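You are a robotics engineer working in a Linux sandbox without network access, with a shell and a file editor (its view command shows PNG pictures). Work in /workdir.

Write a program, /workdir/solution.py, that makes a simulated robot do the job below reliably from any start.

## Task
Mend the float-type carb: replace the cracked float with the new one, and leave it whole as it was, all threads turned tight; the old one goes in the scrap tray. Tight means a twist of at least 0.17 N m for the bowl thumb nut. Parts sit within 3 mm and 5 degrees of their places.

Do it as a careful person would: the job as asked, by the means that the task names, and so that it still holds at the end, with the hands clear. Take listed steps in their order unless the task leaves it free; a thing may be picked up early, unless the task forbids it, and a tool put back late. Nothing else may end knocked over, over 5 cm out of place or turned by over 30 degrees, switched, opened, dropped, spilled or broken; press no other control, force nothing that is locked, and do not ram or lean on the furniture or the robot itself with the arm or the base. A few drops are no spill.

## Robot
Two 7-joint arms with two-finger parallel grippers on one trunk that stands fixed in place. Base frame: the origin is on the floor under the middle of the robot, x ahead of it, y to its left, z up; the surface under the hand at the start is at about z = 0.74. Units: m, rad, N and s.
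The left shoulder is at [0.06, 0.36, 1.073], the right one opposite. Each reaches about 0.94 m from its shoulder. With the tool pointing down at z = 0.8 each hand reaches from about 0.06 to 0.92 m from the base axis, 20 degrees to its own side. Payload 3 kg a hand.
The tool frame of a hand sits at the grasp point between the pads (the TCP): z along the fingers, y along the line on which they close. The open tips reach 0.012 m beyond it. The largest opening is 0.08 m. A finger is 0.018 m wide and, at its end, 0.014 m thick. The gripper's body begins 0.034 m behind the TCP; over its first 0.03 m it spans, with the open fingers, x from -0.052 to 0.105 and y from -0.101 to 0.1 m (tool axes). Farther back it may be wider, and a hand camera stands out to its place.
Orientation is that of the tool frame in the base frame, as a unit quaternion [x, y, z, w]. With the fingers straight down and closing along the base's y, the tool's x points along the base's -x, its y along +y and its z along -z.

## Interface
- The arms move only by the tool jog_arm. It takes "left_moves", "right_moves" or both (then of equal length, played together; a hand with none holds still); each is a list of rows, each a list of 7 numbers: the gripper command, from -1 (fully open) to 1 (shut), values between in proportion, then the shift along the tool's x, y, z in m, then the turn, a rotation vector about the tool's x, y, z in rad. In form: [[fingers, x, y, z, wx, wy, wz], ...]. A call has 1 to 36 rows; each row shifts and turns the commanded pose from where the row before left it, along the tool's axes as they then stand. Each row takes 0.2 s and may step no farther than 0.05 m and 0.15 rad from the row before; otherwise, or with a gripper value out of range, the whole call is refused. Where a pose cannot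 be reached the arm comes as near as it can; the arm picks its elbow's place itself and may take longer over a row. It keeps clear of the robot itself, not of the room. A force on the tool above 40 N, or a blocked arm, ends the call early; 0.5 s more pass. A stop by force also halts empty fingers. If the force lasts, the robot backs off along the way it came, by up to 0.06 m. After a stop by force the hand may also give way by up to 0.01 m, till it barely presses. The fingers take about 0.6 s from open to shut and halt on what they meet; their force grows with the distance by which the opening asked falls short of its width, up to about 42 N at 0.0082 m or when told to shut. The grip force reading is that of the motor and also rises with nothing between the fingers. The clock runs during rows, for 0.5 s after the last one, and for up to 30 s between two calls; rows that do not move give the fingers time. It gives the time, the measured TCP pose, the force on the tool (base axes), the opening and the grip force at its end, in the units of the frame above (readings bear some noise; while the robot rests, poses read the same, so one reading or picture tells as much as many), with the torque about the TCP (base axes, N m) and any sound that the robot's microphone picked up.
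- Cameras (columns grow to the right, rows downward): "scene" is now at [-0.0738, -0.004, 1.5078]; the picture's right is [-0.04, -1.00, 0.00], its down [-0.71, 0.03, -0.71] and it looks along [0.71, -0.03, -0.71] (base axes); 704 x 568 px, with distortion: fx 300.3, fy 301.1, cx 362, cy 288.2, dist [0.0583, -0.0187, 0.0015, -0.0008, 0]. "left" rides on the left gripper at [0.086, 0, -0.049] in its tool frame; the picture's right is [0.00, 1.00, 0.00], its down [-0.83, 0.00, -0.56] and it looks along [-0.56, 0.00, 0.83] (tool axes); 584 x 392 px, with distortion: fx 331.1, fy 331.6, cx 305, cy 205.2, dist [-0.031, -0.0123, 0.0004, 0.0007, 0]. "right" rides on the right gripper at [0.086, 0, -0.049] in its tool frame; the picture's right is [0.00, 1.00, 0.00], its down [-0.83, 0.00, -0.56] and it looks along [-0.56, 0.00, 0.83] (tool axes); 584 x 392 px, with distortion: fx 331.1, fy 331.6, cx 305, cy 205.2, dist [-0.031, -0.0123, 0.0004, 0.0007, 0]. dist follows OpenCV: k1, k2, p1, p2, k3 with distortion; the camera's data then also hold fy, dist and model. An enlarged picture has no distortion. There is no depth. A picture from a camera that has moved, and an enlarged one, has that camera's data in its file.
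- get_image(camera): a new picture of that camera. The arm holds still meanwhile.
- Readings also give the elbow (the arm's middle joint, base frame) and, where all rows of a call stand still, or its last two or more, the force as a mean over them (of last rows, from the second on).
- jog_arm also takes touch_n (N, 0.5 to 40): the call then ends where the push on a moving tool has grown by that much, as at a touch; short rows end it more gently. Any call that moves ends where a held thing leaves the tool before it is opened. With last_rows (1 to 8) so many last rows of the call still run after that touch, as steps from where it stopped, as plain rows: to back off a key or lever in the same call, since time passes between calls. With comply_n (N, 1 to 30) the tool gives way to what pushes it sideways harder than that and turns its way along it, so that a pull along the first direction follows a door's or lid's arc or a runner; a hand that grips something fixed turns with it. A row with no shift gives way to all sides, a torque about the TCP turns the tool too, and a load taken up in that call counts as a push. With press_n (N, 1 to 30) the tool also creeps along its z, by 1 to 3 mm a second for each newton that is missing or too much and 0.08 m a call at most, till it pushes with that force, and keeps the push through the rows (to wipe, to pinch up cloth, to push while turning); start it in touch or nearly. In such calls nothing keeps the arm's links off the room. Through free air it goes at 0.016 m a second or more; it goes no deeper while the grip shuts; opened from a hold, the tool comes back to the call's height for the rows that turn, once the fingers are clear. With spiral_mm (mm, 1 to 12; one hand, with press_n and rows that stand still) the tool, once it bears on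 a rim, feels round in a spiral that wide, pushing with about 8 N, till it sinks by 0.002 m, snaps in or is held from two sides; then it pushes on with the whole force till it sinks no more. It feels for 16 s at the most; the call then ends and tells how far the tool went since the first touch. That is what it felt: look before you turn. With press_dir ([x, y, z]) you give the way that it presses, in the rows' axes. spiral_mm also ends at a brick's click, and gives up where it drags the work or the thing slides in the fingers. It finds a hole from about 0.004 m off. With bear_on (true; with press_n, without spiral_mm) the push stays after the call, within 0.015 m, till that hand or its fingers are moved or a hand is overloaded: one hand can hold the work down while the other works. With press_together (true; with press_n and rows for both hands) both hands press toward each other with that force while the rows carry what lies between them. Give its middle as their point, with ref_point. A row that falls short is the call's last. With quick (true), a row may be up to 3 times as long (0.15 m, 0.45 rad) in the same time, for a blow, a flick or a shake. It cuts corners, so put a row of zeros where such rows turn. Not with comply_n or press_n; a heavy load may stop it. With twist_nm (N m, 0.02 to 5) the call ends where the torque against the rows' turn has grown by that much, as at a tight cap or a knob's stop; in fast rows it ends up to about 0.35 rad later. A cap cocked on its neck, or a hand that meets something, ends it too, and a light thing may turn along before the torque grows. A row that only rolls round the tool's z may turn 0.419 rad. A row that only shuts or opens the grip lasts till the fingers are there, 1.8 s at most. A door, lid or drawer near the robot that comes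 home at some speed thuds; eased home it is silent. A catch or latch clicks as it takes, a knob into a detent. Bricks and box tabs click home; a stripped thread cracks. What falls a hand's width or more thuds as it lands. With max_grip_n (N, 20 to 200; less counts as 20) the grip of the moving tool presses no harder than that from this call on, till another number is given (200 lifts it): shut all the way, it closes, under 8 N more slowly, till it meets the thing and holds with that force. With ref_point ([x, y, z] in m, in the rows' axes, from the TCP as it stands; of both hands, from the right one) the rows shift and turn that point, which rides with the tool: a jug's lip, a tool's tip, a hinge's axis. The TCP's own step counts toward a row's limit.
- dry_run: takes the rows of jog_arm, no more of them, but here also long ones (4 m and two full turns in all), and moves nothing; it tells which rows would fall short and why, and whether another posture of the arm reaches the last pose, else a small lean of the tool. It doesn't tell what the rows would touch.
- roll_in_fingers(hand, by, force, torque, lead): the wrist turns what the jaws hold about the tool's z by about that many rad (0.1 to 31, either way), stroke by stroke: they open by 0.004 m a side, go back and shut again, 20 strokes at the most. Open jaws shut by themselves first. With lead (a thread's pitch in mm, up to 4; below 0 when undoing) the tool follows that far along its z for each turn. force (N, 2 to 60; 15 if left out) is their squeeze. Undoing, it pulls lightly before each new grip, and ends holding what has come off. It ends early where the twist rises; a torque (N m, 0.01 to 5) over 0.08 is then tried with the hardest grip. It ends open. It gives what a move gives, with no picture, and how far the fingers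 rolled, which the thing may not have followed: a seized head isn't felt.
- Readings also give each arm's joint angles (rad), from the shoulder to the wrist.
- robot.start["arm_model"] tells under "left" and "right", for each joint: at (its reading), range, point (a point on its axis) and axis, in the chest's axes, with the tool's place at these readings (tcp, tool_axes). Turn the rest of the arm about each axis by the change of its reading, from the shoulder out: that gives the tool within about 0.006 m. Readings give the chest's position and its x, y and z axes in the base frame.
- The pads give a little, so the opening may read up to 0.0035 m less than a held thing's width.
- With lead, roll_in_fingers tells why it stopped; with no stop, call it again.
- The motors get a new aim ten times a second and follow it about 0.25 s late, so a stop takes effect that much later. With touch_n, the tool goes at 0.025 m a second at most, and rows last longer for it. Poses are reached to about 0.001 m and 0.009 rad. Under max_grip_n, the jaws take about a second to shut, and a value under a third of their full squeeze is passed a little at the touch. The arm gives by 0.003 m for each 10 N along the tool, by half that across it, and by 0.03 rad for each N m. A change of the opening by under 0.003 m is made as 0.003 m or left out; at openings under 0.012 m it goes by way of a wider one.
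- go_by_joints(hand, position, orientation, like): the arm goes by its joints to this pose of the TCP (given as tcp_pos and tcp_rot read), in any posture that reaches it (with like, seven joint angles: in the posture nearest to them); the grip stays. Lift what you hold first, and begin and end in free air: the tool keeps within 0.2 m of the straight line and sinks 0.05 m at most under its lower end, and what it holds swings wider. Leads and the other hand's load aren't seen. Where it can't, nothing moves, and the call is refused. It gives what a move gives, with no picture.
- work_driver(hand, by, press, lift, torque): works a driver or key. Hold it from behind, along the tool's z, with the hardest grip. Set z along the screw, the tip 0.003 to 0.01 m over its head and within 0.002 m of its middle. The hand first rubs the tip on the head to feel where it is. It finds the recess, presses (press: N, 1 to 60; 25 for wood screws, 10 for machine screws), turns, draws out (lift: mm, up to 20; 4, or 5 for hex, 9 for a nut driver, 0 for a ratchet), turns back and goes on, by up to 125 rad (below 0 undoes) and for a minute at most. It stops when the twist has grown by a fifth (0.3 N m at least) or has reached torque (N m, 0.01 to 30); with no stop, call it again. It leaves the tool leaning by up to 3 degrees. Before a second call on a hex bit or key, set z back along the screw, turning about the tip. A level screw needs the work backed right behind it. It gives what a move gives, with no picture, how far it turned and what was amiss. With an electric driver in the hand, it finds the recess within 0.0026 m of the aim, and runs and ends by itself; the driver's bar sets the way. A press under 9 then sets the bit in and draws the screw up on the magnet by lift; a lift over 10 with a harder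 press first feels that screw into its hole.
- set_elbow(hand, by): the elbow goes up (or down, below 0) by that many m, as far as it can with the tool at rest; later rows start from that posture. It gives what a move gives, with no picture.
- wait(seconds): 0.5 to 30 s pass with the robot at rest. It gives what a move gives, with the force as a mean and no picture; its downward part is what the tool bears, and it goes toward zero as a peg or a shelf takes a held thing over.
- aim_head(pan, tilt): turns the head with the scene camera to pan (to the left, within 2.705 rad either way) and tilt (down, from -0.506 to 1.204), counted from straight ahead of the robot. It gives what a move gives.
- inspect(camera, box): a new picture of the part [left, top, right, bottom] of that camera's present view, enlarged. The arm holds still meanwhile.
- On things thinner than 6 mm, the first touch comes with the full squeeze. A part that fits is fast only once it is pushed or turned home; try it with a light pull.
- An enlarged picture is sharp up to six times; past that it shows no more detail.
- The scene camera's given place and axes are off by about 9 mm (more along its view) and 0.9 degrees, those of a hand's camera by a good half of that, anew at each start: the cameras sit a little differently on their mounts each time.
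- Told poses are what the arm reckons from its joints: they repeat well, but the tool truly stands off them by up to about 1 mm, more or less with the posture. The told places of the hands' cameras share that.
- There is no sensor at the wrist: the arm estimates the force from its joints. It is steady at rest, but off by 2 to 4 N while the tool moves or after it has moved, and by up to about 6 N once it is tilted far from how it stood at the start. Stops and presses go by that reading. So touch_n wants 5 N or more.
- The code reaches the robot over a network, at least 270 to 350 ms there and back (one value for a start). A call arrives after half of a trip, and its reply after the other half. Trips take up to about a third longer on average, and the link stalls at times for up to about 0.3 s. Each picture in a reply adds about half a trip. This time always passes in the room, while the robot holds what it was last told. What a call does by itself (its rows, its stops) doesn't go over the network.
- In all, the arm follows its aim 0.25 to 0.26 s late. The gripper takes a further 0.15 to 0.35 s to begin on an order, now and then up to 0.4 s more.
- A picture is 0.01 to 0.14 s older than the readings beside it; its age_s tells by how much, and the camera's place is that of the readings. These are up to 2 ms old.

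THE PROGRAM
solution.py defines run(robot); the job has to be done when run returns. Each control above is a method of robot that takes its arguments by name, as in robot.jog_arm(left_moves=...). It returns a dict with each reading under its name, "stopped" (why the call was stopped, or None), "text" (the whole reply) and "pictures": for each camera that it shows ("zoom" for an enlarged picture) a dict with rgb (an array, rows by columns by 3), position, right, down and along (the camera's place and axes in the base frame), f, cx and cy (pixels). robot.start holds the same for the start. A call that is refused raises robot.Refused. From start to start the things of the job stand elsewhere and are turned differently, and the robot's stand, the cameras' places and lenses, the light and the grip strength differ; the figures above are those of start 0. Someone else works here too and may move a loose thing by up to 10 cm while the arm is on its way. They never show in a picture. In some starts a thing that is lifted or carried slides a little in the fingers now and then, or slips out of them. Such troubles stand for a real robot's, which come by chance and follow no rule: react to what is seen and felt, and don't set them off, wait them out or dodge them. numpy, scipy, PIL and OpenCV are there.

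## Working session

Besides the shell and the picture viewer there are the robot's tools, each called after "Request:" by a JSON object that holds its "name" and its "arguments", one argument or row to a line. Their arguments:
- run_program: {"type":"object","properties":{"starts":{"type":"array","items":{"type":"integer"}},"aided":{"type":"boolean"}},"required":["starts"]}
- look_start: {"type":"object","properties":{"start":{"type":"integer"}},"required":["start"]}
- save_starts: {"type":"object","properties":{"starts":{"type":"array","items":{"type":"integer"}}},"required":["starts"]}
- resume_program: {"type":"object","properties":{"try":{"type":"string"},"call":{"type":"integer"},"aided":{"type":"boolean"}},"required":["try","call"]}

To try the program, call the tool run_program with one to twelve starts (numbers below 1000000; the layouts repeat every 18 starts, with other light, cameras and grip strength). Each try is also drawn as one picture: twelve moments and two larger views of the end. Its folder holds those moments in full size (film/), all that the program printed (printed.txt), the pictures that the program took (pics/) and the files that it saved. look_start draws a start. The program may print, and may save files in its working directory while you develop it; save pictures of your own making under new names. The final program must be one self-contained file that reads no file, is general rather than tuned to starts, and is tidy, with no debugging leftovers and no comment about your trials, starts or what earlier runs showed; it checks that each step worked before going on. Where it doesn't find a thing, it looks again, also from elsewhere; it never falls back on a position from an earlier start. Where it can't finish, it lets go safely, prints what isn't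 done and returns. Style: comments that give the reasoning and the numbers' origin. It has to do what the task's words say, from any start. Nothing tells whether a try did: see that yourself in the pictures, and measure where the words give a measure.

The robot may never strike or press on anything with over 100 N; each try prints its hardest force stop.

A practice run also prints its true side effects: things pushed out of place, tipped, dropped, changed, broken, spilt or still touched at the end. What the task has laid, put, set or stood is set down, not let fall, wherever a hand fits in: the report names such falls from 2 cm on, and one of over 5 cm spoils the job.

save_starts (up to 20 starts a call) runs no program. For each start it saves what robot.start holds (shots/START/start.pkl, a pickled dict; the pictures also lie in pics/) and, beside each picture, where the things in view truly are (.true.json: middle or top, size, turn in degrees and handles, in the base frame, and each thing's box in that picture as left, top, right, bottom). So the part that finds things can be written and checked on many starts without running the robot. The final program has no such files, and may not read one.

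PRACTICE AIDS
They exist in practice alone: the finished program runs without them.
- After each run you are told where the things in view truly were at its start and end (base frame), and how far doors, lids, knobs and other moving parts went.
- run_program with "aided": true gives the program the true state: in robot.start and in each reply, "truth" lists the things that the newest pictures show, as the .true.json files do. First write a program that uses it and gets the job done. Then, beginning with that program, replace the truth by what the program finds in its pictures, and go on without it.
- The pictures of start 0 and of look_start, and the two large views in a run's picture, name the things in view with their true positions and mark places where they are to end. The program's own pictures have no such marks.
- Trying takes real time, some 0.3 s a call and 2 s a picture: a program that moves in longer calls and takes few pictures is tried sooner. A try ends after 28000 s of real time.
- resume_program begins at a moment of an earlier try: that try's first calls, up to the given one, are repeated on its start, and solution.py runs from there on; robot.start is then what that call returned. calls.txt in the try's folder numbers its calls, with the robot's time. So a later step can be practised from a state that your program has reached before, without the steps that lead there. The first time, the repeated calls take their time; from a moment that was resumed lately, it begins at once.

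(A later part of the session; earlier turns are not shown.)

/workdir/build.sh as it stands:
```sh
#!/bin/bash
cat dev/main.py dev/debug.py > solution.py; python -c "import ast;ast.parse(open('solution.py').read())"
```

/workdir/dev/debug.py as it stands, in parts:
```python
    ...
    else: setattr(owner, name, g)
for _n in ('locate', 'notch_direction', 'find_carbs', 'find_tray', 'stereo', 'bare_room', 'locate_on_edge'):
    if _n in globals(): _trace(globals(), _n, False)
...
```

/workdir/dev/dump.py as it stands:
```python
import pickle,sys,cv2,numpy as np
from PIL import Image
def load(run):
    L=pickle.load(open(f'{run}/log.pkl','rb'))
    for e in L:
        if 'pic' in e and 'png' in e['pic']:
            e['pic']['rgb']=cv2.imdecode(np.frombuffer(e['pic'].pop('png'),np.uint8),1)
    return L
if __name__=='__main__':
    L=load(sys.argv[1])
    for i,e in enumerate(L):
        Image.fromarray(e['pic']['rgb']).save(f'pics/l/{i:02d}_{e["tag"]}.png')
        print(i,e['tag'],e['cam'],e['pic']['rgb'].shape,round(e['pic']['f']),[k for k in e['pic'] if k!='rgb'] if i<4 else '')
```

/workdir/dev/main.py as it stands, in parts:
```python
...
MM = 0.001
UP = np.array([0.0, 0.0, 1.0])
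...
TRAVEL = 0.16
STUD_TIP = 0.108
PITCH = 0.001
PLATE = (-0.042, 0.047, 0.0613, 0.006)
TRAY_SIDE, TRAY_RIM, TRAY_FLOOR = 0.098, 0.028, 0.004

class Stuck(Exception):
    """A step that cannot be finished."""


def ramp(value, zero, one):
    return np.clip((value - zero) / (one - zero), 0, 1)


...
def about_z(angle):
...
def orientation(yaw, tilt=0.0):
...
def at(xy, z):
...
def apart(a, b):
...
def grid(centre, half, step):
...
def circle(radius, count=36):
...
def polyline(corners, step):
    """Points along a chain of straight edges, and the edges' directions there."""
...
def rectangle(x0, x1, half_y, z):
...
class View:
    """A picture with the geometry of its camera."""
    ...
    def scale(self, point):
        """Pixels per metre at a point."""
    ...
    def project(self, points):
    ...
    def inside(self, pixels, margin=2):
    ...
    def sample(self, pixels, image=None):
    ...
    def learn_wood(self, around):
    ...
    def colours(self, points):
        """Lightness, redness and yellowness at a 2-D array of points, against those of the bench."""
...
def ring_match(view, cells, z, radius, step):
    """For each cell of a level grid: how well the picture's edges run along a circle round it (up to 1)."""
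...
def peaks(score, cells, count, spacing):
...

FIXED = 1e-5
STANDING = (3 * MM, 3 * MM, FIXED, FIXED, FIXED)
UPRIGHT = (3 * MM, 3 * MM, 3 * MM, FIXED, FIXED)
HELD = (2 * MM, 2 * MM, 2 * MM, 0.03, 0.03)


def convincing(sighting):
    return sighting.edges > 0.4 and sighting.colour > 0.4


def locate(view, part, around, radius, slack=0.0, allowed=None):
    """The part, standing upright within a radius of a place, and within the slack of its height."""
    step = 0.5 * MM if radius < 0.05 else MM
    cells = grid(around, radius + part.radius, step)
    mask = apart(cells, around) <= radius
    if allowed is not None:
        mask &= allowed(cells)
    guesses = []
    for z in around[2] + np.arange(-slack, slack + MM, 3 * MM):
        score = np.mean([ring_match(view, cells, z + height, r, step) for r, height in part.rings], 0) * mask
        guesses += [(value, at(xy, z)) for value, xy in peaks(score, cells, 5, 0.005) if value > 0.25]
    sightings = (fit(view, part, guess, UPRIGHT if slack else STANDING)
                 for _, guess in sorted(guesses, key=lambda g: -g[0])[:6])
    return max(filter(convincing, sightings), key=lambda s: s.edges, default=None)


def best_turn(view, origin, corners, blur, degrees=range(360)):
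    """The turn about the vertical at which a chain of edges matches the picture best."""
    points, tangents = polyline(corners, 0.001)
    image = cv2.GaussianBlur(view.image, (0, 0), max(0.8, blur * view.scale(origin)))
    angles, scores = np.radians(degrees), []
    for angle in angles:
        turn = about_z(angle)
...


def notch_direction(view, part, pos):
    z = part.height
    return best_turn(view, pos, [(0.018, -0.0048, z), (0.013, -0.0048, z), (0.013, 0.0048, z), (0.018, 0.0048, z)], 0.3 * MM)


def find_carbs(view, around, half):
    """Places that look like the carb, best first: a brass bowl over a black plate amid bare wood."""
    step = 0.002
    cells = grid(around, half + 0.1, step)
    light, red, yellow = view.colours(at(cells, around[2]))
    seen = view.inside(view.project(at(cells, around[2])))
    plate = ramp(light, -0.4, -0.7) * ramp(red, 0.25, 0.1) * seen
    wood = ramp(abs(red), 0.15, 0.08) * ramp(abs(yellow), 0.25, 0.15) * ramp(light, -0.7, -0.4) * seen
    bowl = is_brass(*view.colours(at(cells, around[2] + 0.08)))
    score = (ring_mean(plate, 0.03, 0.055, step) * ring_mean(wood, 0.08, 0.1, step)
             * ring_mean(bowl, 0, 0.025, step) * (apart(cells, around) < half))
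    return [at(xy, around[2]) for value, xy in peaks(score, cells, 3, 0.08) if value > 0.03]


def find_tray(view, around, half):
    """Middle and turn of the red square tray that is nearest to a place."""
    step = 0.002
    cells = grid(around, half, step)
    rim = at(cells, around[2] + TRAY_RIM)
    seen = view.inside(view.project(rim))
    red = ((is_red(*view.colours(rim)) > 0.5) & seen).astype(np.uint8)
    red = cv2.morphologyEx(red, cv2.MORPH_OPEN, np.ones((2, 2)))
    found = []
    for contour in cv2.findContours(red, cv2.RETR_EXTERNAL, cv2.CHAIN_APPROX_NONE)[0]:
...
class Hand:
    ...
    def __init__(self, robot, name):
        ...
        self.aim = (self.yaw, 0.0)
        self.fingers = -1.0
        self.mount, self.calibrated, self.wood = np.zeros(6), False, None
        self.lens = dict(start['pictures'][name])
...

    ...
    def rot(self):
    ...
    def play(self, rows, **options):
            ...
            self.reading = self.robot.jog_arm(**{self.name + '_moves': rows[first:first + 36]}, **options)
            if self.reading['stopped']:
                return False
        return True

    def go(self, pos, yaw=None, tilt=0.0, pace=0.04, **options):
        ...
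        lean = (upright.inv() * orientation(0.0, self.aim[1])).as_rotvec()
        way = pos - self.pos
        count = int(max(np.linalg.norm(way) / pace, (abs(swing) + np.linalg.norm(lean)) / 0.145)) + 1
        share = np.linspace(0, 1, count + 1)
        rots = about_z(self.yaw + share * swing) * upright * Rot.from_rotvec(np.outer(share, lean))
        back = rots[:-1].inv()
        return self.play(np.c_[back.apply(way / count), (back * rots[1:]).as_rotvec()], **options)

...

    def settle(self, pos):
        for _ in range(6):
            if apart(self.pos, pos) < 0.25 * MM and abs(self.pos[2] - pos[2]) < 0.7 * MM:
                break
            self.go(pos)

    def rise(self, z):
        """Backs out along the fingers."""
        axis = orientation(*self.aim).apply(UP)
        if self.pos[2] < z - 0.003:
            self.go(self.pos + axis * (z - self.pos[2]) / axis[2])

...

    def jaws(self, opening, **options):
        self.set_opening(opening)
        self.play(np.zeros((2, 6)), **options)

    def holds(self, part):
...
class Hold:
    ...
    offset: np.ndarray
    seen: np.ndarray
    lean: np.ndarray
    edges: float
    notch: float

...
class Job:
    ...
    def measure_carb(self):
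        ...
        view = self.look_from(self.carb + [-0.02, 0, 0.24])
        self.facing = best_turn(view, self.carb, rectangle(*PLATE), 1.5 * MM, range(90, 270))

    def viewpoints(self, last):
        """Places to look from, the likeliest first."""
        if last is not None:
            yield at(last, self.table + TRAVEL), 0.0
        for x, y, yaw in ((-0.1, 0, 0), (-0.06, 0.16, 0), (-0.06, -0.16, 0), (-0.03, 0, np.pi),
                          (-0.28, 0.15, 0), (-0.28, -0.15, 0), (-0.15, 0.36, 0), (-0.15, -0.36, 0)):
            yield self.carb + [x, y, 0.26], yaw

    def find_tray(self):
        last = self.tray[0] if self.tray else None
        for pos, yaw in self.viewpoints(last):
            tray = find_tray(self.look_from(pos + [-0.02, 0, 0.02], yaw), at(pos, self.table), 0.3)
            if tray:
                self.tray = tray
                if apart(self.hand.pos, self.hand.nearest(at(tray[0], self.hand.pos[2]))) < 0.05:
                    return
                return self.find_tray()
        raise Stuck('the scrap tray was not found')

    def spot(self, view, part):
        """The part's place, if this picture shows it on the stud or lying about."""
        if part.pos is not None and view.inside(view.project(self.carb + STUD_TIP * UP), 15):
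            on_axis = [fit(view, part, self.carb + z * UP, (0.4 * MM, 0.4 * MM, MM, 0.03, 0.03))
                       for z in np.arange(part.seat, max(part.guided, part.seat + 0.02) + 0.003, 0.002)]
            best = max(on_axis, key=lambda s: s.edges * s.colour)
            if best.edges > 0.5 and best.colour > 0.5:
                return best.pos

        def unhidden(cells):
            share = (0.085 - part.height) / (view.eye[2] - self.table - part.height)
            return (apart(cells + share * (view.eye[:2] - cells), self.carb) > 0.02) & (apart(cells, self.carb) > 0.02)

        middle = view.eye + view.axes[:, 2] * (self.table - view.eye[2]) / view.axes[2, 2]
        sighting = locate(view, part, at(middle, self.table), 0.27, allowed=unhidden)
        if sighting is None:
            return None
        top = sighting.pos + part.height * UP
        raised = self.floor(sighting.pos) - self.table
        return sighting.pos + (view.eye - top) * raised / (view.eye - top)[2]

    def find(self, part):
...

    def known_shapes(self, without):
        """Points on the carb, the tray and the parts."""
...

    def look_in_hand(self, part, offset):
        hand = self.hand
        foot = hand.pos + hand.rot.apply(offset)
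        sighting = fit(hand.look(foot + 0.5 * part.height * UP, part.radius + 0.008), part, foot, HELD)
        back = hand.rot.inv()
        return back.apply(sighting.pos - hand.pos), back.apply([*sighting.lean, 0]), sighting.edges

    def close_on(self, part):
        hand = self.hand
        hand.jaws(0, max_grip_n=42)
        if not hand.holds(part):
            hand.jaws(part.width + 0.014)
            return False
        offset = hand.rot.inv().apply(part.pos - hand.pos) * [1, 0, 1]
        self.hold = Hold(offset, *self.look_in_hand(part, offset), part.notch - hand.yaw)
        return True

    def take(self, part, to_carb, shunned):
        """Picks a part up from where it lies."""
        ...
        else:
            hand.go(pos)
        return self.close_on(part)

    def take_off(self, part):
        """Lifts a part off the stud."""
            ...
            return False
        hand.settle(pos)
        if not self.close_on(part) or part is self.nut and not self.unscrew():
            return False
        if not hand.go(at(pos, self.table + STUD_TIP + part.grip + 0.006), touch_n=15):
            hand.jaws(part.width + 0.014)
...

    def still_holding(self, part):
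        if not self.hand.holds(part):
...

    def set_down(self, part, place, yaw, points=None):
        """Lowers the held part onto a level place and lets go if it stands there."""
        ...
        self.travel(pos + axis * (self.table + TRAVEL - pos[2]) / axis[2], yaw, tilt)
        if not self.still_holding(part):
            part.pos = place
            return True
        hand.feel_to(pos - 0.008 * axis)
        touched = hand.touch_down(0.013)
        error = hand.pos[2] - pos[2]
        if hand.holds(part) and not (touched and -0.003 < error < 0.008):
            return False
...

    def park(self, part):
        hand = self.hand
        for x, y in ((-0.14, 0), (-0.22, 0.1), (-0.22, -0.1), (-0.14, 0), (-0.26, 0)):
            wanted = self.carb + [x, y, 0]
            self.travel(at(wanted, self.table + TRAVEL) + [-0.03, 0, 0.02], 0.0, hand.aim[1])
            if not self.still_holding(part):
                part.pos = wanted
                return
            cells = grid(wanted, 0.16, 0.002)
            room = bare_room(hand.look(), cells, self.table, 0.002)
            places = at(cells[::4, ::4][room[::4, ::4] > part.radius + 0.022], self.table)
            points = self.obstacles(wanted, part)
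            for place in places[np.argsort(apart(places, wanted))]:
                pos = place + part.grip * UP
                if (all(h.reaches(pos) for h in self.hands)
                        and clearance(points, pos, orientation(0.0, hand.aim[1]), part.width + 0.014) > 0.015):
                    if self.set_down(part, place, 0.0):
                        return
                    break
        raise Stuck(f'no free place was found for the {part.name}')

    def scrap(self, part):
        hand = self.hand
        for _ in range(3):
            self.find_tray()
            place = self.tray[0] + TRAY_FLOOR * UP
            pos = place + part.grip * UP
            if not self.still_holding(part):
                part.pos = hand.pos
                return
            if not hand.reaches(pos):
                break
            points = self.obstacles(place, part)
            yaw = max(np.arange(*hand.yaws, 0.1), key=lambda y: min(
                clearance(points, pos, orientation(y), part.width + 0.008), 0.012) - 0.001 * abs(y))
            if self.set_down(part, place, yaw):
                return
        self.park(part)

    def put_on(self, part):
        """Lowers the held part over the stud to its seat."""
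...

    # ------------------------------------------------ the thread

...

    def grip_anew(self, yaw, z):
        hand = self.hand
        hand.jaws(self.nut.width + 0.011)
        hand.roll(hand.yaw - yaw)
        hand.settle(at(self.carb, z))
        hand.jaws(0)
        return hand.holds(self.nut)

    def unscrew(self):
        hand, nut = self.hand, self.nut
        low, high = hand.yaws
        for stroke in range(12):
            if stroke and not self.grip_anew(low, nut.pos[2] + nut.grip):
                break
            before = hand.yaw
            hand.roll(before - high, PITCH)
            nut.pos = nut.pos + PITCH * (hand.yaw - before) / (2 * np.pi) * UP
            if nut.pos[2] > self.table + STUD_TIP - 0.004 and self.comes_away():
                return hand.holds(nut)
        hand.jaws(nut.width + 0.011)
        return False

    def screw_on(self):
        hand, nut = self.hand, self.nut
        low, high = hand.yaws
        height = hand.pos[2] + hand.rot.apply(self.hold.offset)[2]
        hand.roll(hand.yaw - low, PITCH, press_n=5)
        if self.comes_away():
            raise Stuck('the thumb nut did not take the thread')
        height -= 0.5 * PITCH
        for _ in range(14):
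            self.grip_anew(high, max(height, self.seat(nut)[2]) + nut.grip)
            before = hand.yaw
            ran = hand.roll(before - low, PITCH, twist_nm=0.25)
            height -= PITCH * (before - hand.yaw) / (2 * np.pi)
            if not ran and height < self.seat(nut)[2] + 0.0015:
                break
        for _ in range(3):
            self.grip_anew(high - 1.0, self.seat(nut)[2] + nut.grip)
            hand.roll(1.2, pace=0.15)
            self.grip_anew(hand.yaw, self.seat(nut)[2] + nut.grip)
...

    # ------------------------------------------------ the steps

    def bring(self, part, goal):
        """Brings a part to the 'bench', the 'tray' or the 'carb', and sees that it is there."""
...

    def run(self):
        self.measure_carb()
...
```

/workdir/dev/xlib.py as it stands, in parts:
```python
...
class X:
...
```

View /workdir/runs/015_start15/hold.png

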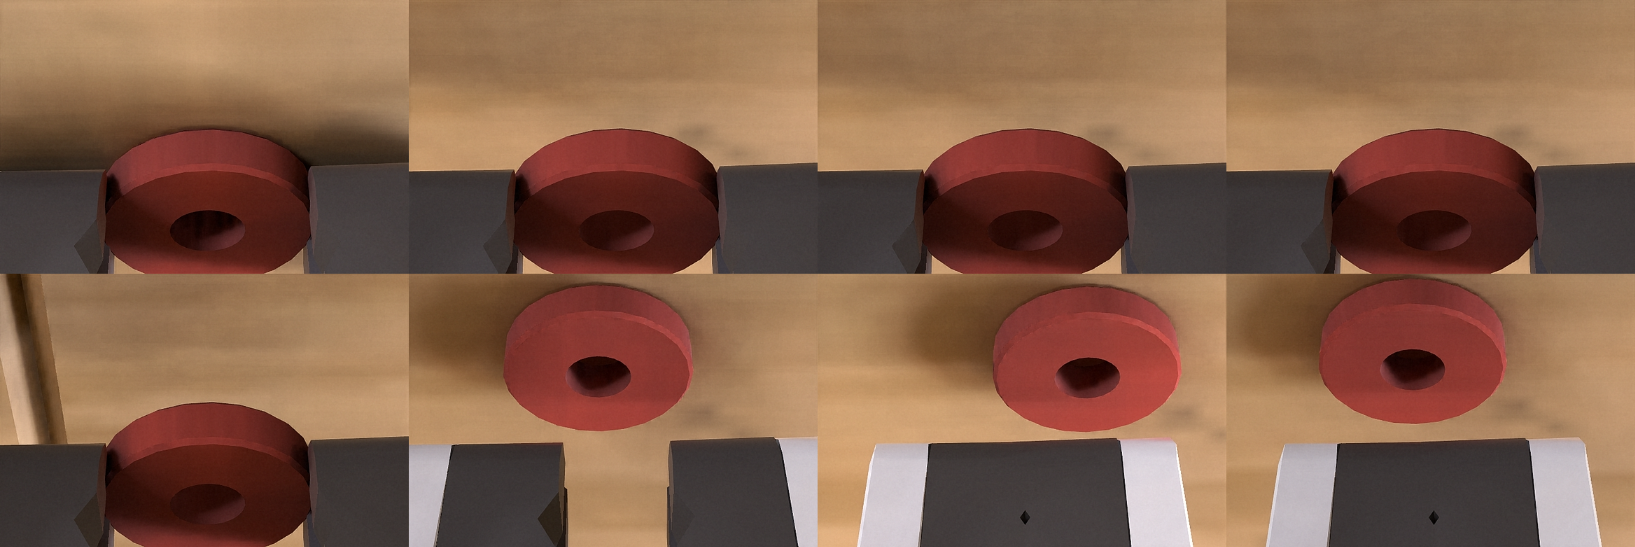

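```bash
cd /workdir && for r in 012_start15 012_start7; do grep -A7 -E "> set_down" runs/$r/log.txt | grep -E "set_down|touch_n': 6" | grep -v "< set" | sed 's/  */ /g' | cut -c1-110; grep -E "< spot .*= \[" runs/$r/log.txt | sed 's/  */ /g' | cut -c1-130 | head -8; done
```

```text
115 197.9 > set_down thumb nut [0.5459 0.0957 0.7398] 0
118 209.6 . r 11 {'touch_n': 6} [0.5467 0.0963 0.7522] y-0.01 ax0.002,-0.006 F [0.5, 0.5, 2.6] Tz -0.17 w 0.02
142 240.1 > set_down fibre washer [0.4499 0.0997 0.7398] 0
145 252.3 . r 11 {'touch_n': 6} [0.4492 0.0999 0.752 ] y0.00 ax-0.006,-0.000 F [1.3, 0.4, 1.0] Tz 0.1 w 0.0187
165 282.0 > set_down float bowl [0.3939 0.1317 0.7398] 0
168 292.6 . r 11 {'touch_n': 6} [0.3925 0.1316 0.7701] y0.00 ax-0.004,-0.004 F [0.0, 2.6, 0.9] Tz 0.02 w 0.053
187 321.5 > set_down cracked float [ 0.7033 -0.1579 0.7438] 1
190 333.8 . r 11 {'touch_n': 6} [ 0.7029 -0.1578 0.7636] y1.00 ax0.002,0.001 F [0.4, 0.2, 0.5] Tz -0.13 w 0.03
215 377.7 > set_down new float [0.4659 0.1717 0.7398] 0
218 389.1 . r 11 {'touch_n': 6} [0.4665 0.1719 0.7597] y-0.00 ax-0.002,0.000 F [-0.5, 1.3, 0.5] Tz 0.08 w 0.03
 32 53.4 < spot v12 new float = [0.5433 0.0151 0.7398] TRUE [0.544, 0.015] z[0.74, 0.759] yaw-25.0 tilt0 [0.2s]
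122 213.9 < spot v17 thumb nut = [0.5457 0.0949 0.7398] TRUE [0.547, 0.095] z[0.74, 0.754] yaw93.0 tilt0 [0.2s]
149 256.9 < spot v23 fibre washer = [0.448 0.0996 0.7398] TRUE [0.449, 0.1] z[0.74, 0.744] yaw-131.0 tilt0 [0.2s]
172 297.0 < spot v27 float bowl = [0.3921 0.1311 0.7398] TRUE [0.392, 0.132] z[0.74, 0.778] yaw-90.0 tilt0 [0.2s]
194 339.7 < spot v32 cracked float = [ 0.7023 -0.1578 0.7438] TRUE [0.703, -0.158] z[0.744, 0.763] yaw-33.0 tilt0 [0.2s]
196 342.5 < spot v33 new float = [0.5431 0.0151 0.7398] TRUE [0.544, 0.015] z[0.74, 0.759] yaw-25.0 tilt0 [0.2s]
222 393.7 < spot v41 new float = [0.465 0.1717 0.7398] TRUE [0.466, 0.172] z[0.74, 0.759] yaw125.0 tilt0 [0.2s]
248 442.3 < spot v47 new float = [0.6695 0.0001 0.8017] TRUE [0.67, 0.0] z[0.802, 0.821] yaw-89.0 tilt0 [0.1s]
105 169.1 > set_down thumb nut [ 0.5304 -0.0821 0.7407] 0
108 180.0 . r 11 {'touch_n': 6} [ 0.5301 -0.0828 0.7537] y-0.00 ax-0.004,0.006 F [-0.6, 1.8, -1.0] Tz 0.19 w 0
126 201.3 > set_down fibre washer [0.5384 0.0059 0.7407] 0
129 212.0 . r 11 {'touch_n': 6} [0.538 0.0062 0.7526] y-0.00 ax0.004,-0.000 F [-0.9, 1.2, -0.9] Tz -0.02 w 0.0
142 230.9 > set_down float bowl [ 0.5704 -0.1461 0.7407] 0
145 241.4 . r 11 {'touch_n': 6} [ 0.5704 -0.1459 0.7713] y-0.00 ax0.000,-0.006 F [-1.3, 0.6, -0.1] Tz 0.05 w 0
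167 270.4 > set_down cracked float [ 0.6271 -0.2748 0.7447] 0.3
170 281.3 . r 11 {'touch_n': 6} [ 0.6276 -0.2745 0.7643] y0.30 ax-0.006,-0.001 F [-1.0, 1.3, -1.1] Tz 0.02 w 0
 32 46.1 < spot v12 new float = [ 0.8569 -0.0795 0.7407] TRUE [0.489, 0.056] z[0.74, 0.759] yaw130.0 tilt0 [0.2s]
112 184.0 < spot v17 thumb nut = [ 0.5295 -0.0831 0.7407] TRUE [0.529, -0.083] z[0.74, 0.754] yaw95.0 tilt0 [0.2s]
133 216.0 < spot v20 fibre washer = [0.5385 0.0055 0.7407] TRUE [0.538, 0.006] z[0.74, 0.744] yaw-91.0 tilt0 [0.2s]
149 245.5 < spot v23 float bowl = [ 0.5706 -0.1464 0.7407] TRUE [0.57, -0.146] z[0.74, 0.778] yaw-90.0 tilt0 [0.2s]
174 286.1 < spot v28 cracked float = [ 0.6262 -0.2749 0.7447] TRUE [0.626, -0.275] z[0.744, 0.763] yaw-73.0 tilt0 [0.2s]
176 289.0 < spot v29 new float = [ 0.8696 -0.2119 0.7407] TRUE [0.489, 0.056] z[0.74, 0.759] yaw130.0 tilt0 [0.2s]
186 308.1 < spot v34 new float = [ 1.0998 -0.1508 0.7407] TRUE [0.489, 0.056] z[0.74, 0.759] yaw130.0 tilt0 [0.2s]
```

```bash
cd /workdir && python - <<'EOF'
s=open('dev/main.py').read()
def rep(a,b,cnt=1):
    global s
    assert s.count(a)>=1, a
    s=s.replace(a,b) if cnt==0 else s.replace(a,b,cnt)
def between(a,b,new):
    global s
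    i=s.index(a); j=s.index(b,i)
    s=s[:i]+new+s[j:]

rep('''    """A step that cannot be finished."""
''','''    """A step that cannot be finished."""


class Dropped(Exception):
    """The held part has left the fingers."""
''')
between('FIXED = 1e-5','def best_turn','''FIXED = 1e-5
STANDING = (3 * MM, 3 * MM, FIXED, FIXED, FIXED)
UPRIGHT = (3 * MM, 3 * MM, 3 * MM, FIXED, FIXED)
ON_STUD = (0.4 * MM, 0.4 * MM, MM, 0.03, 0.03)


def best_of(sightings):
    return max((s for s in sightings if s.edges > 0.55 and s.colour > 0.4), key=lambda s: s.edges, default=None)


def guesses(view, part, around, radius, heights=(0.0,), allowed=None):
    """The likeliest places for the foot of an upright part within a radius of a place."""
    step = 0.5 * MM if radius < 0.05 else MM
    cells = grid(around, radius + part.radius, step)
    mask = apart(cells, around) <= radius
    if allowed is not None:
        mask &= allowed(cells)
    found = []
    for z in around[2] + np.array(heights):
        score = np.mean([ring_match(view, cells, z + height, r, step) for r, height in part.rings], 0) * mask
        found += [(value, at(xy, z)) for value, xy in peaks(score, cells, 8, 0.005) if value > 0.25]
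    return [pos for _, pos in sorted(found, key=lambda guess: -guess[0])[:8]]


def locate(view, part, around, radius, slack=0.0):
    """The part, standing upright within a radius of a place, and within the slack of its height."""
    heights = np.arange(-slack, slack + MM, 3 * MM)
    return best_of(fit(view, part, guess, UPRIGHT if slack else STANDING)
                   for guess in guesses(view, part, around, radius, heights))


''')
between('def best_turn','def find_carbs','''def notch_direction(view, part, pos):
    """The direction in which a float's notch points."""
    z = part.height
    points, tangents = polyline([(0.018, -0.0048, z), (0.013, -0.0048, z), (0.013, 0.0048, z), (0.018, 0.0048, z)], MM)
    image = cv2.GaussianBlur(view.image, (0, 0), max(0.8, 0.3 * MM * view.scale(pos)))

    def match(angle):
        turn = about_z(angle)
        pixels, normals = view.normals(pos + turn.apply(points), turn.apply(tangents))
        ahead, behind = view.sample(np.stack([pixels + normals, pixels - normals]), image)
        return (np.sqrt(np.linalg.norm(ahead - behind, axis=1)) * view.inside(pixels)).mean()

    return max(np.radians(np.arange(360)), key=match)


def plate_direction(view, carb):
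    """The direction of the carb's front: the turn at which the black plate's border fits best."""
    points, tangents = polyline(rectangle(*PLATE), 2 * MM)
    inward = np.cross(UP, tangents)

    def match(angle):
        inner, outer = (view.colours(carb + about_z(angle).apply(points + d * inward)[None])[0] for d in (MM, -MM))
        return np.clip(outer - inner, 0, 0.6).mean()

    return max(np.radians(np.arange(90, 270, 0.5)), key=match)


''')
rep("self.facing = best_turn(view, self.carb, rectangle(*PLATE), 1.5 * MM, range(90, 270))","self.facing = plate_direction(view, self.carb)")
rep("        self.fingers = -1.0\n","        self.fingers, self.load = -1.0, None\n")
rep('''            if self.reading['stopped']:
                return False
''','''            if self.load and not self.holds(self.load):
                self.load = None
                raise Dropped
            if self.reading['stopped']:
                return False
''')
rep('''        way = pos - self.pos
        count''','''        way = pos - self.pos
        way[abs(way) < 0.5 * MM] = 0
        lean[abs(lean) < 0.007] = 0
        swing *= abs(swing) > 0.007
        count''')
between('    def settle(self, pos):','    def rise(self','''    def settle(self, pos):
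        back = self.rot.inv()
        for _ in range(6):
            error = at(pos - self.pos, 0)
            off = abs(error) > 0.3 * MM
            if not off.any():
                break
            self.play(np.c_[back.apply([3 * MM * off, (0.7 * error - 3 * MM) * off]), np.zeros((2, 3))])

''')
rep('''    def jaws(self, opening, **options):
        self.set_opening(opening)
''','''    def jaws(self, opening, **options):
        self.load = None
        self.set_opening(opening)
''')
rep('''    seen: np.ndarray
    lean: np.ndarray
''','''    seen: np.ndarray
''')
between('    def viewpoints(self, last):','    def known_shapes','''    def viewpoints(self, last):
        """Places to look from, the likeliest first."""
        if last is not None:
            yield at(last, self.table + TRAVEL), 0.0
            yield at(last, self.table + 0.26) + [-0.12, 0, 0], 0.0
        for x, y, yaw in ((-0.1, 0, 0), (-0.06, 0.16, 0), (-0.06, -0.16, 0), (-0.03, 0, np.pi),
                          (-0.28, 0.15, 0), (-0.28, -0.15, 0), (-0.15, 0.36, 0), (-0.15, -0.36, 0)):
            yield self.carb + [x, y, 0.26], yaw

    def find_tray(self):
        for pos, yaw in self.viewpoints(self.tray[0] if self.tray else None):
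            for _ in range(2):
                tray = find_tray(self.look_from(pos + [-0.02, 0, 0.02], yaw), at(pos, self.table), 0.3)
                if tray is None:
                    break
                self.tray = tray
                pos, yaw = at(tray[0], self.table + TRAVEL), 0.0
                if apart(self.hand.pos, self.hand.nearest(pos)) < 0.05:
                    return
        raise Stuck('the scrap tray was not found')

    def spot(self, view, part):
        """The part's place, if this picture shows it on the stud or lying about."""
        if part.pos is not None and view.inside(view.project(self.carb + STUD_TIP * UP), 15):
            sighting = best_of(fit(view, part, self.carb + z * UP, ON_STUD)
                               for z in np.arange(part.seat, max(part.guided, part.seat + 0.02) + 0.003, 0.002))
            if sighting:
                return sighting.pos

        def unhidden(cells):
            share = (0.085 - part.height) / (view.eye[2] - self.table - part.height)
            return (apart(cells + share * (view.eye[:2] - cells), self.carb) > 0.02) & (apart(cells, self.carb) > 0.02)

        def on_floor(guess):
            ray = view.eye - guess - part.height * UP
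            return guess + ray * (self.floor(guess + ray * 0.005 / ray[2]) - self.table) / ray[2]

        middle = view.eye + view.axes[:, 2] * (self.table - view.eye[2]) / view.axes[2, 2]
        sighting = best_of(fit(view, part, on_floor(guess), STANDING)
                           for guess in guesses(view, part, at(middle, self.table), 0.27, allowed=unhidden))
        return sighting and sighting.pos

    def find(self, part):
        for pos, yaw in self.viewpoints(part.pos):
            found = self.spot(self.look_from(pos, yaw), part)
            if found is None:
                continue
            if apart(found, self.carb) > 0.008 and (part.pos is None or apart(found, part.pos) > 0.006):
                aside = np.copysign(0.05, (found - self.hand.pos)[1])
                self.look_from(self.hand.pos + [0, aside, 0], yaw)
                if not locate(self.hand.look(found, part.radius + 0.015), part, found, 0.003):
                    continue
            part.pos = found
            return
        raise Stuck(f'the {part.name} was not found')

''')
between('    def look_in_hand(self','    def take(self','''    def look_in_hand(self, part, offset):
        hand = self.hand
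        foot = hand.pos + hand.rot.apply(offset)
        sighting = fit(hand.look(foot + 0.5 * part.height * UP, part.radius + 0.008), part, foot, STANDING)
        return hand.rot.inv().apply(sighting.pos - hand.pos), sighting.edges

    def close_on(self, part):
        hand = self.hand
        hand.jaws(0, max_grip_n=42)
        if not hand.holds(part):
            hand.jaws(part.width + 0.014)
            return False
        offset = hand.rot.inv().apply(part.pos - hand.pos) * [1, 0, 1]
        self.hold = Hold(offset, *self.look_in_hand(part, offset), part.notch - hand.yaw)
        hand.load = part
        return True

''')
rep('''        hand.settle(pos)
        if not self.close_on(part) or part is self.nut and not self.unscrew():
            return False
''','''        hand.go(pos)
        if not self.close_on(part) or part is self.nut and not self.unscrew():
            return False
''')
between('    def still_holding','    def set_down','')
rep('''        if not self.still_holding(part):
            part.pos = place
            return True
''','')
rep("        if hand.holds(part) and not (touched and","        if not (touched and")
between('    def park(self','    # ------------------------------------------------ the thread','''    def park(self, part):
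        hand = self.hand
        users = [hand, self.worker if part is not self.old else self.hands[0]]
        for x, y in ((-0.13, 0), (-0.22, 0.1), (-0.22, -0.1), (-0.13, 0), (-0.28, 0)):
            wanted = self.carb + [x, y, 0]
            self.travel(at(wanted, self.table + TRAVEL) + [-0.02, 0, 0], 0.0, hand.aim[1])
            cells = grid(wanted, 0.2, 0.002)
            room = bare_room(hand.look(), cells, self.table, 0.002)
            places = at(cells[::4, ::4][room[::4, ::4] > part.radius + 0.022], self.table)
            points = self.obstacles(wanted, part)
            for place in places[np.argsort(apart(places, wanted))]:
                pos = place + part.grip * UP
                if (apart(place, wanted) < 0.16 and all(user.reaches(pos) for user in users)
                        and clearance(points, pos, orientation(0.0, hand.aim[1]), part.width + 0.014) > 0.015):
                    if self.set_down(part, place, 0.0):
                        return
                    break
        raise Stuck(f'no free place was found for the {part.name}')

    def scrap(self, part):
        hand = self.hand
        for _ in range(3):
            self.find_tray()
            place = self.tray[0] + TRAY_FLOOR * UP
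            pos = place + part.grip * UP
            if not hand.reaches(pos):
                break
            points = self.obstacles(place, part)
            yaw = max(np.arange(*hand.yaws, 0.1), key=lambda y: min(
                clearance(points, pos, orientation(y), part.width + 0.008), 0.012) - 0.001 * abs(y))
            if self.set_down(part, place, yaw):
                return
        self.park(part)

    def put_on(self, part):
        """Lowers the held part over the stud to its seat."""
        hand, hold = self.hand, self.hold
        yaw = self.mounting_yaw(hold.notch) if part is self.new else hand.yaws[1] if part is self.nut else 0.0
        offset = np.array([hold.offset[0], hold.seen[1], hold.offset[2]])

        def over(height):
            return self.carb + height * UP - orientation(yaw).apply(offset)

        self.travel(over(STUD_TIP + 0.015), yaw)
        seen, edges = self.look_in_hand(part, hold.offset)
        if np.linalg.norm(seen - hold.seen) > 1.5 * MM or edges < 0.6 * hold.edges:
            return self.park(part)
        hand.feel_to(over(STUD_TIP + 0.004))
        hand.settle(over(STUD_TIP + 0.004))
        goal = over(STUD_TIP - 0.002 if part is self.nut else part.seat)[2]
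        for attempt in range(4):
            hand.touch_down(hand.pos[2] - goal + 0.004, 8)
            if hand.pos[2] < goal + 0.0012:
                break
            if part is self.new and hand.pos[2] < over(KEY_TOP + 0.003)[2]:
                for angle in (0.15, -0.3, 0.15):
                    hand.roll(angle, pace=0.02, press_n=6)
            else:
                hand.play(np.zeros((2, 6)), press_n=8, spiral_mm=2.5)
        if hand.pos[2] > goal + 0.0012 or part is self.nut and not self.screw_on():
            hand.go(at(hand.pos, over(STUD_TIP + 0.006)[2]), touch_n=15)
            return self.park(part)
        part.pos = self.seat(part)
        hand.jaws(part.width + 0.01)

''')
rep("PITCH = 0.001\n","PITCH = 0.001\nKEY_TOP = 0.078\n")
between('    def grip_anew','    # ------------------------------------------------ the steps','''    def grip_anew(self, yaw, z):
        hand = self.hand
        hand.jaws(self.nut.width + 0.011)
        hand.roll(hand.yaw - yaw)
        hand.go(at(self.carb, z))
        hand.jaws(0)
        return hand.holds(self.nut)

    def unscrew(self):
        hand, nut = self.hand, self.nut
        low, high = hand.yaws
        for stroke in range(12):
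            if stroke and not self.grip_anew(low, nut.pos[2] + nut.grip):
                break
            before = hand.yaw
            hand.roll(before - high, PITCH)
            nut.pos = nut.pos + PITCH * (hand.yaw - before) / (2 * np.pi) * UP
            if nut.pos[2] > self.table + STUD_TIP - 0.004 and self.comes_away() and hand.holds(nut):
                hand.load = nut
                return True
        hand.jaws(nut.width + 0.011)
        return False

    def screw_on(self):
        hand, nut = self.hand, self.nut
        low, high = hand.yaws
        for _ in range(3):
            height = hand.pos[2] + hand.rot.apply(self.hold.offset)[2]
            hand.roll(hand.yaw - low, PITCH, press_n=5)
            if not self.comes_away():
                break
            hand.roll(hand.yaw - high)
            hand.touch_down(0.008, 8)
        else:
            return False
        height -= 0.5 * PITCH
        for _ in range(14):
            self.grip_anew(high, max(height, self.seat(nut)[2]) + nut.grip)
            before = hand.yaw
            ran = hand.roll(before - low, PITCH, twist_nm=0.25)
            height -= PITCH * (before - hand.yaw) / (2 * np.pi)
            if not ran and height < self.seat(nut)[2] + 0.0015:
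                break
        for _ in range(3):
            self.grip_anew(high - 1.0, self.seat(nut)[2] + nut.grip)
            hand.roll(1.2, pace=0.15)
            self.grip_anew(hand.yaw, self.seat(nut)[2] + nut.grip)
            if not hand.roll(0.6, pace=0.1, twist_nm=0.3):
                self.tight = True
                break
        return True

''')
between('    def bring(self','    def run(self):','''    def move(self, part, goal, shunned):
        """One try at taking a part and bringing it to its goal, or at least to a better place."""
        if not (self.take_off(part) if self.on_carb(part) else self.take(part, goal == 'carb', shunned)):
            return
        hand = self.hand
        if goal == 'tray' and hand.aim[1] == 0 and hand.reaches(self.tray[0] + 0.025 * UP):
            self.scrap(part)
        elif goal == 'carb' and not self.on_carb(part) and self.fit_to_mount(hand, part, *hand.aim):
            self.put_on(part)
        else:
            self.park(part)

    def bring(self, part, goal):
        """Brings a part to the 'bench', the 'tray' or the 'carb', and sees that it is there."""
        shunned = []
        for attempt in range(12):
            if attempt or not self.on_carb(part):
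                self.find(part)
            if self.on_carb(part):
                if goal == 'carb' and abs(part.pos[2] - self.seat(part)[2]) < 0.0015:
                    return
            elif goal == 'bench' or goal == 'tray' and self.in_tray(part.pos):
                return
            try:
                self.move(part, goal, shunned)
            except Dropped:
                print(f'The {part.name} slipped out of the fingers.')
                part.pos = at(self.hand.pos, self.table)
                self.hand.set_opening(0.06)
        raise Stuck(f'the {part.name} could not be brought to the {goal}')

''')
open('dev/main.py','w').write(s)
s=open('dev/debug.py').read()
rep("for _n in ('locate', 'notch_direction',","for _n in ('locate', 'plate_direction', 'notch_direction',")
open('dev/debug.py','w').write(s)
EOF
cat > dev/t9.py <<'EOF'
from vl import *
from dump import load
M=pickle.load(open('/workdir/dev/mounts.pkl','rb'))
for st in (1,3,5,7,10,11):
    L=load(f'/workdir/runs/011_start{st}')
    T={t['name']:t for e in L[:4] for t in e['truth'] if 'centre' in t}
    C=at(T['float bowl']['centre'],0.74)
    V=[View(e['pic'],Rot.from_quat(e['read'][e['cam']+'_tcp_rot']),M[st]) for e in L[2:4]]
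    V[0].learn_wood(C)
    for v in V: v.wood=V[0].wood
    print(st,[np.degrees(plate_direction(v,C)) for v in V])
for r in ('012_start7','012_start15'):
    d=loadv(r); print(r,[np.degrees(plate_direction(d['V'][i],d['carb'])) for i in (10,)])
EOF
./build.sh; cd dev; python t9.py
```

```text
1 [np.float64(179.5), np.float64(180.0)]
3 [np.float64(179.5), np.float64(180.5)]
5 [np.float64(178.5), np.float64(179.5)]
7 [np.float64(178.5), np.float64(181.0)]
10 [np.float64(175.5), np.float64(173.5)]
11 [np.float64(182.0), np.float64(182.0)]
012_start7 [np.float64(181.5)]
012_start15 [np.float64(181.0)]
```

```bash
cd /workdir/dev && cat > t10.py <<'EOF'
from vl import *
from dump import load
M=pickle.load(open('/workdir/dev/mounts.pkl','rb'))
ims=[]
for st in (1,10,11):
    L=load(f'/workdir/runs/011_start{st}')
    T={t['name']:t for e in L[:4] for t in e['truth'] if 'centre' in t}
    print(st,T['float bowl'],M[st]*1e3)
    C=at(T['float bowl']['centre'],0.74)
    v=View(L[2]['pic'],Rot.from_quat(L[2]['read'][L[2]['cam']+'_tcp_rot']),M[st])
    cells=grid(C,0.09,0.0004)
    im=v.sample(v.project(at(cells,0.746))).astype(np.uint8)
    pts=about_z(np.pi).apply(polyline(rectangle(*PLATE),0.003)[0])
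    for p in pts: cv2.circle(im,(int((p[1]+0.09)/0.0004),int((p[0]+0.09)/0.0004)),1,(0,255,0),-1)
    ims.append(im[::-1,::-1].copy())
sheet(ims,'/workdir/pics/s.png',3,450)
EOF
python t10.py
```

```text
1 {'name': 'float bowl', 'centre': [0.67, 0.0, 0.817], 'size': [0.054, 0.053, 0.038], 'yaw': -90.0, 'tilt': 0, 'foot_top_z': [0.798, 0.836]} [ 6.1917  0.7562 -1.6516 -6.3455 -5.0725  1.2951]
10 {'name': 'float bowl', 'centre': [0.67, 0.05, 0.817], 'size': [0.054, 0.053, 0.038], 'yaw': -90.0, 'tilt': 0, 'foot_top_z': [0.798, 0.836]} [-14.1922  -1.5682  -0.3017  -4.5672  13.5548   0.9439]
11 {'name': 'float bowl', 'centre': [0.72, 0.1, 0.817], 'size': [0.054, 0.053, 0.038], 'yaw': -90.0, 'tilt': 0, 'foot_top_z': [0.798, 0.836]} [-0.6148 -0.0383  2.9051  0.7749 11.9027  0.2782]
```

View /workdir/pics/s.png

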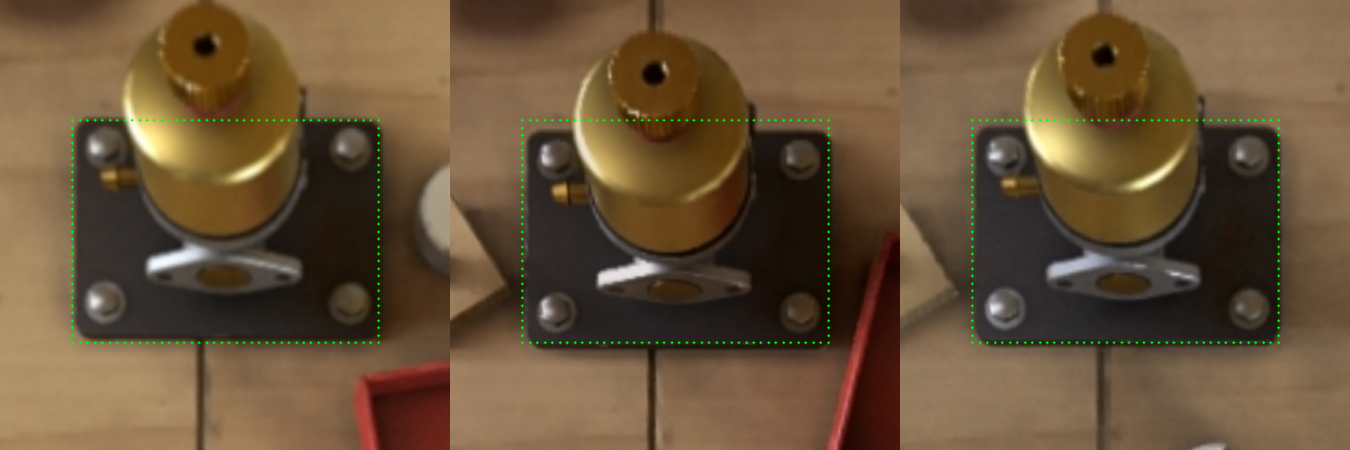

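```bash
cd /workdir && cat > dev/ed.py <<'EOF'
class Ed:
    def __init__(s, path='/workdir/dev/main.py'): s.path=path; s.s=open(path).read()
    def rep(s,a,b):
        assert s.s.count(a)==1, (s.s.count(a), a)
        s.s=s.s.replace(a,b)
    def all(s,a,b):
        assert a in s.s, a
        s.s=s.s.replace(a,b)
    def between(s,a,b,new):
        assert s.s.count(a)==1, (s.s.count(a), a)
        i=s.s.index(a); j=s.s.index(b,i); s.s=s.s[:i]+new+s.s[j:]
    def __enter__(s): return s
    def __exit__(s,t,*a):
        if t is None: open(s.path,'w').write(s.s)
EOF
cd dev && python - <<'EOF'
from ed import Ed
with Ed() as e:
    e.between('def plate_direction','def find_carbs','''def plate_direction(view, carb):
    """The direction of the carb's front: the turn at which the black plate's borders run straight."""
    corners, offsets = rectangle(*PLATE), np.arange(-6, 6.1, 0.5)[:, None, None] * MM

    def match(angle):
        score = 0.0
        for border in zip(corners, corners[1:]):
            points, tangents = (about_z(angle).apply(a) for a in polyline(border, 2 * MM))
            light = view.colours(carb + points + offsets * np.cross(tangents, UP))[0]
            score += np.clip(light[2:] - light[:-2], 0, 0.6).mean(1).max()
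        return score

    return max(np.radians(np.arange(90, 270, 0.5)), key=match)


''')
    e.rep("PLATE = (-0.042, 0.047, 0.0613, 0.006)","PLATE = (-0.042, 0.046, 0.060, 0.006)")
EOF
python t9.py; cd ..; ./build.sh
```

```text
1 [np.float64(179.5), np.float64(180.0)]
3 [np.float64(180.0), np.float64(179.5)]
5 [np.float64(180.5), np.float64(180.5)]
7 [np.float64(179.0), np.float64(179.0)]
10 [np.float64(180.0), np.float64(180.0)]
11 [np.float64(180.0), np.float64(180.0)]
012_start7 [np.float64(180.0)]
012_start15 [np.float64(180.0)]
```

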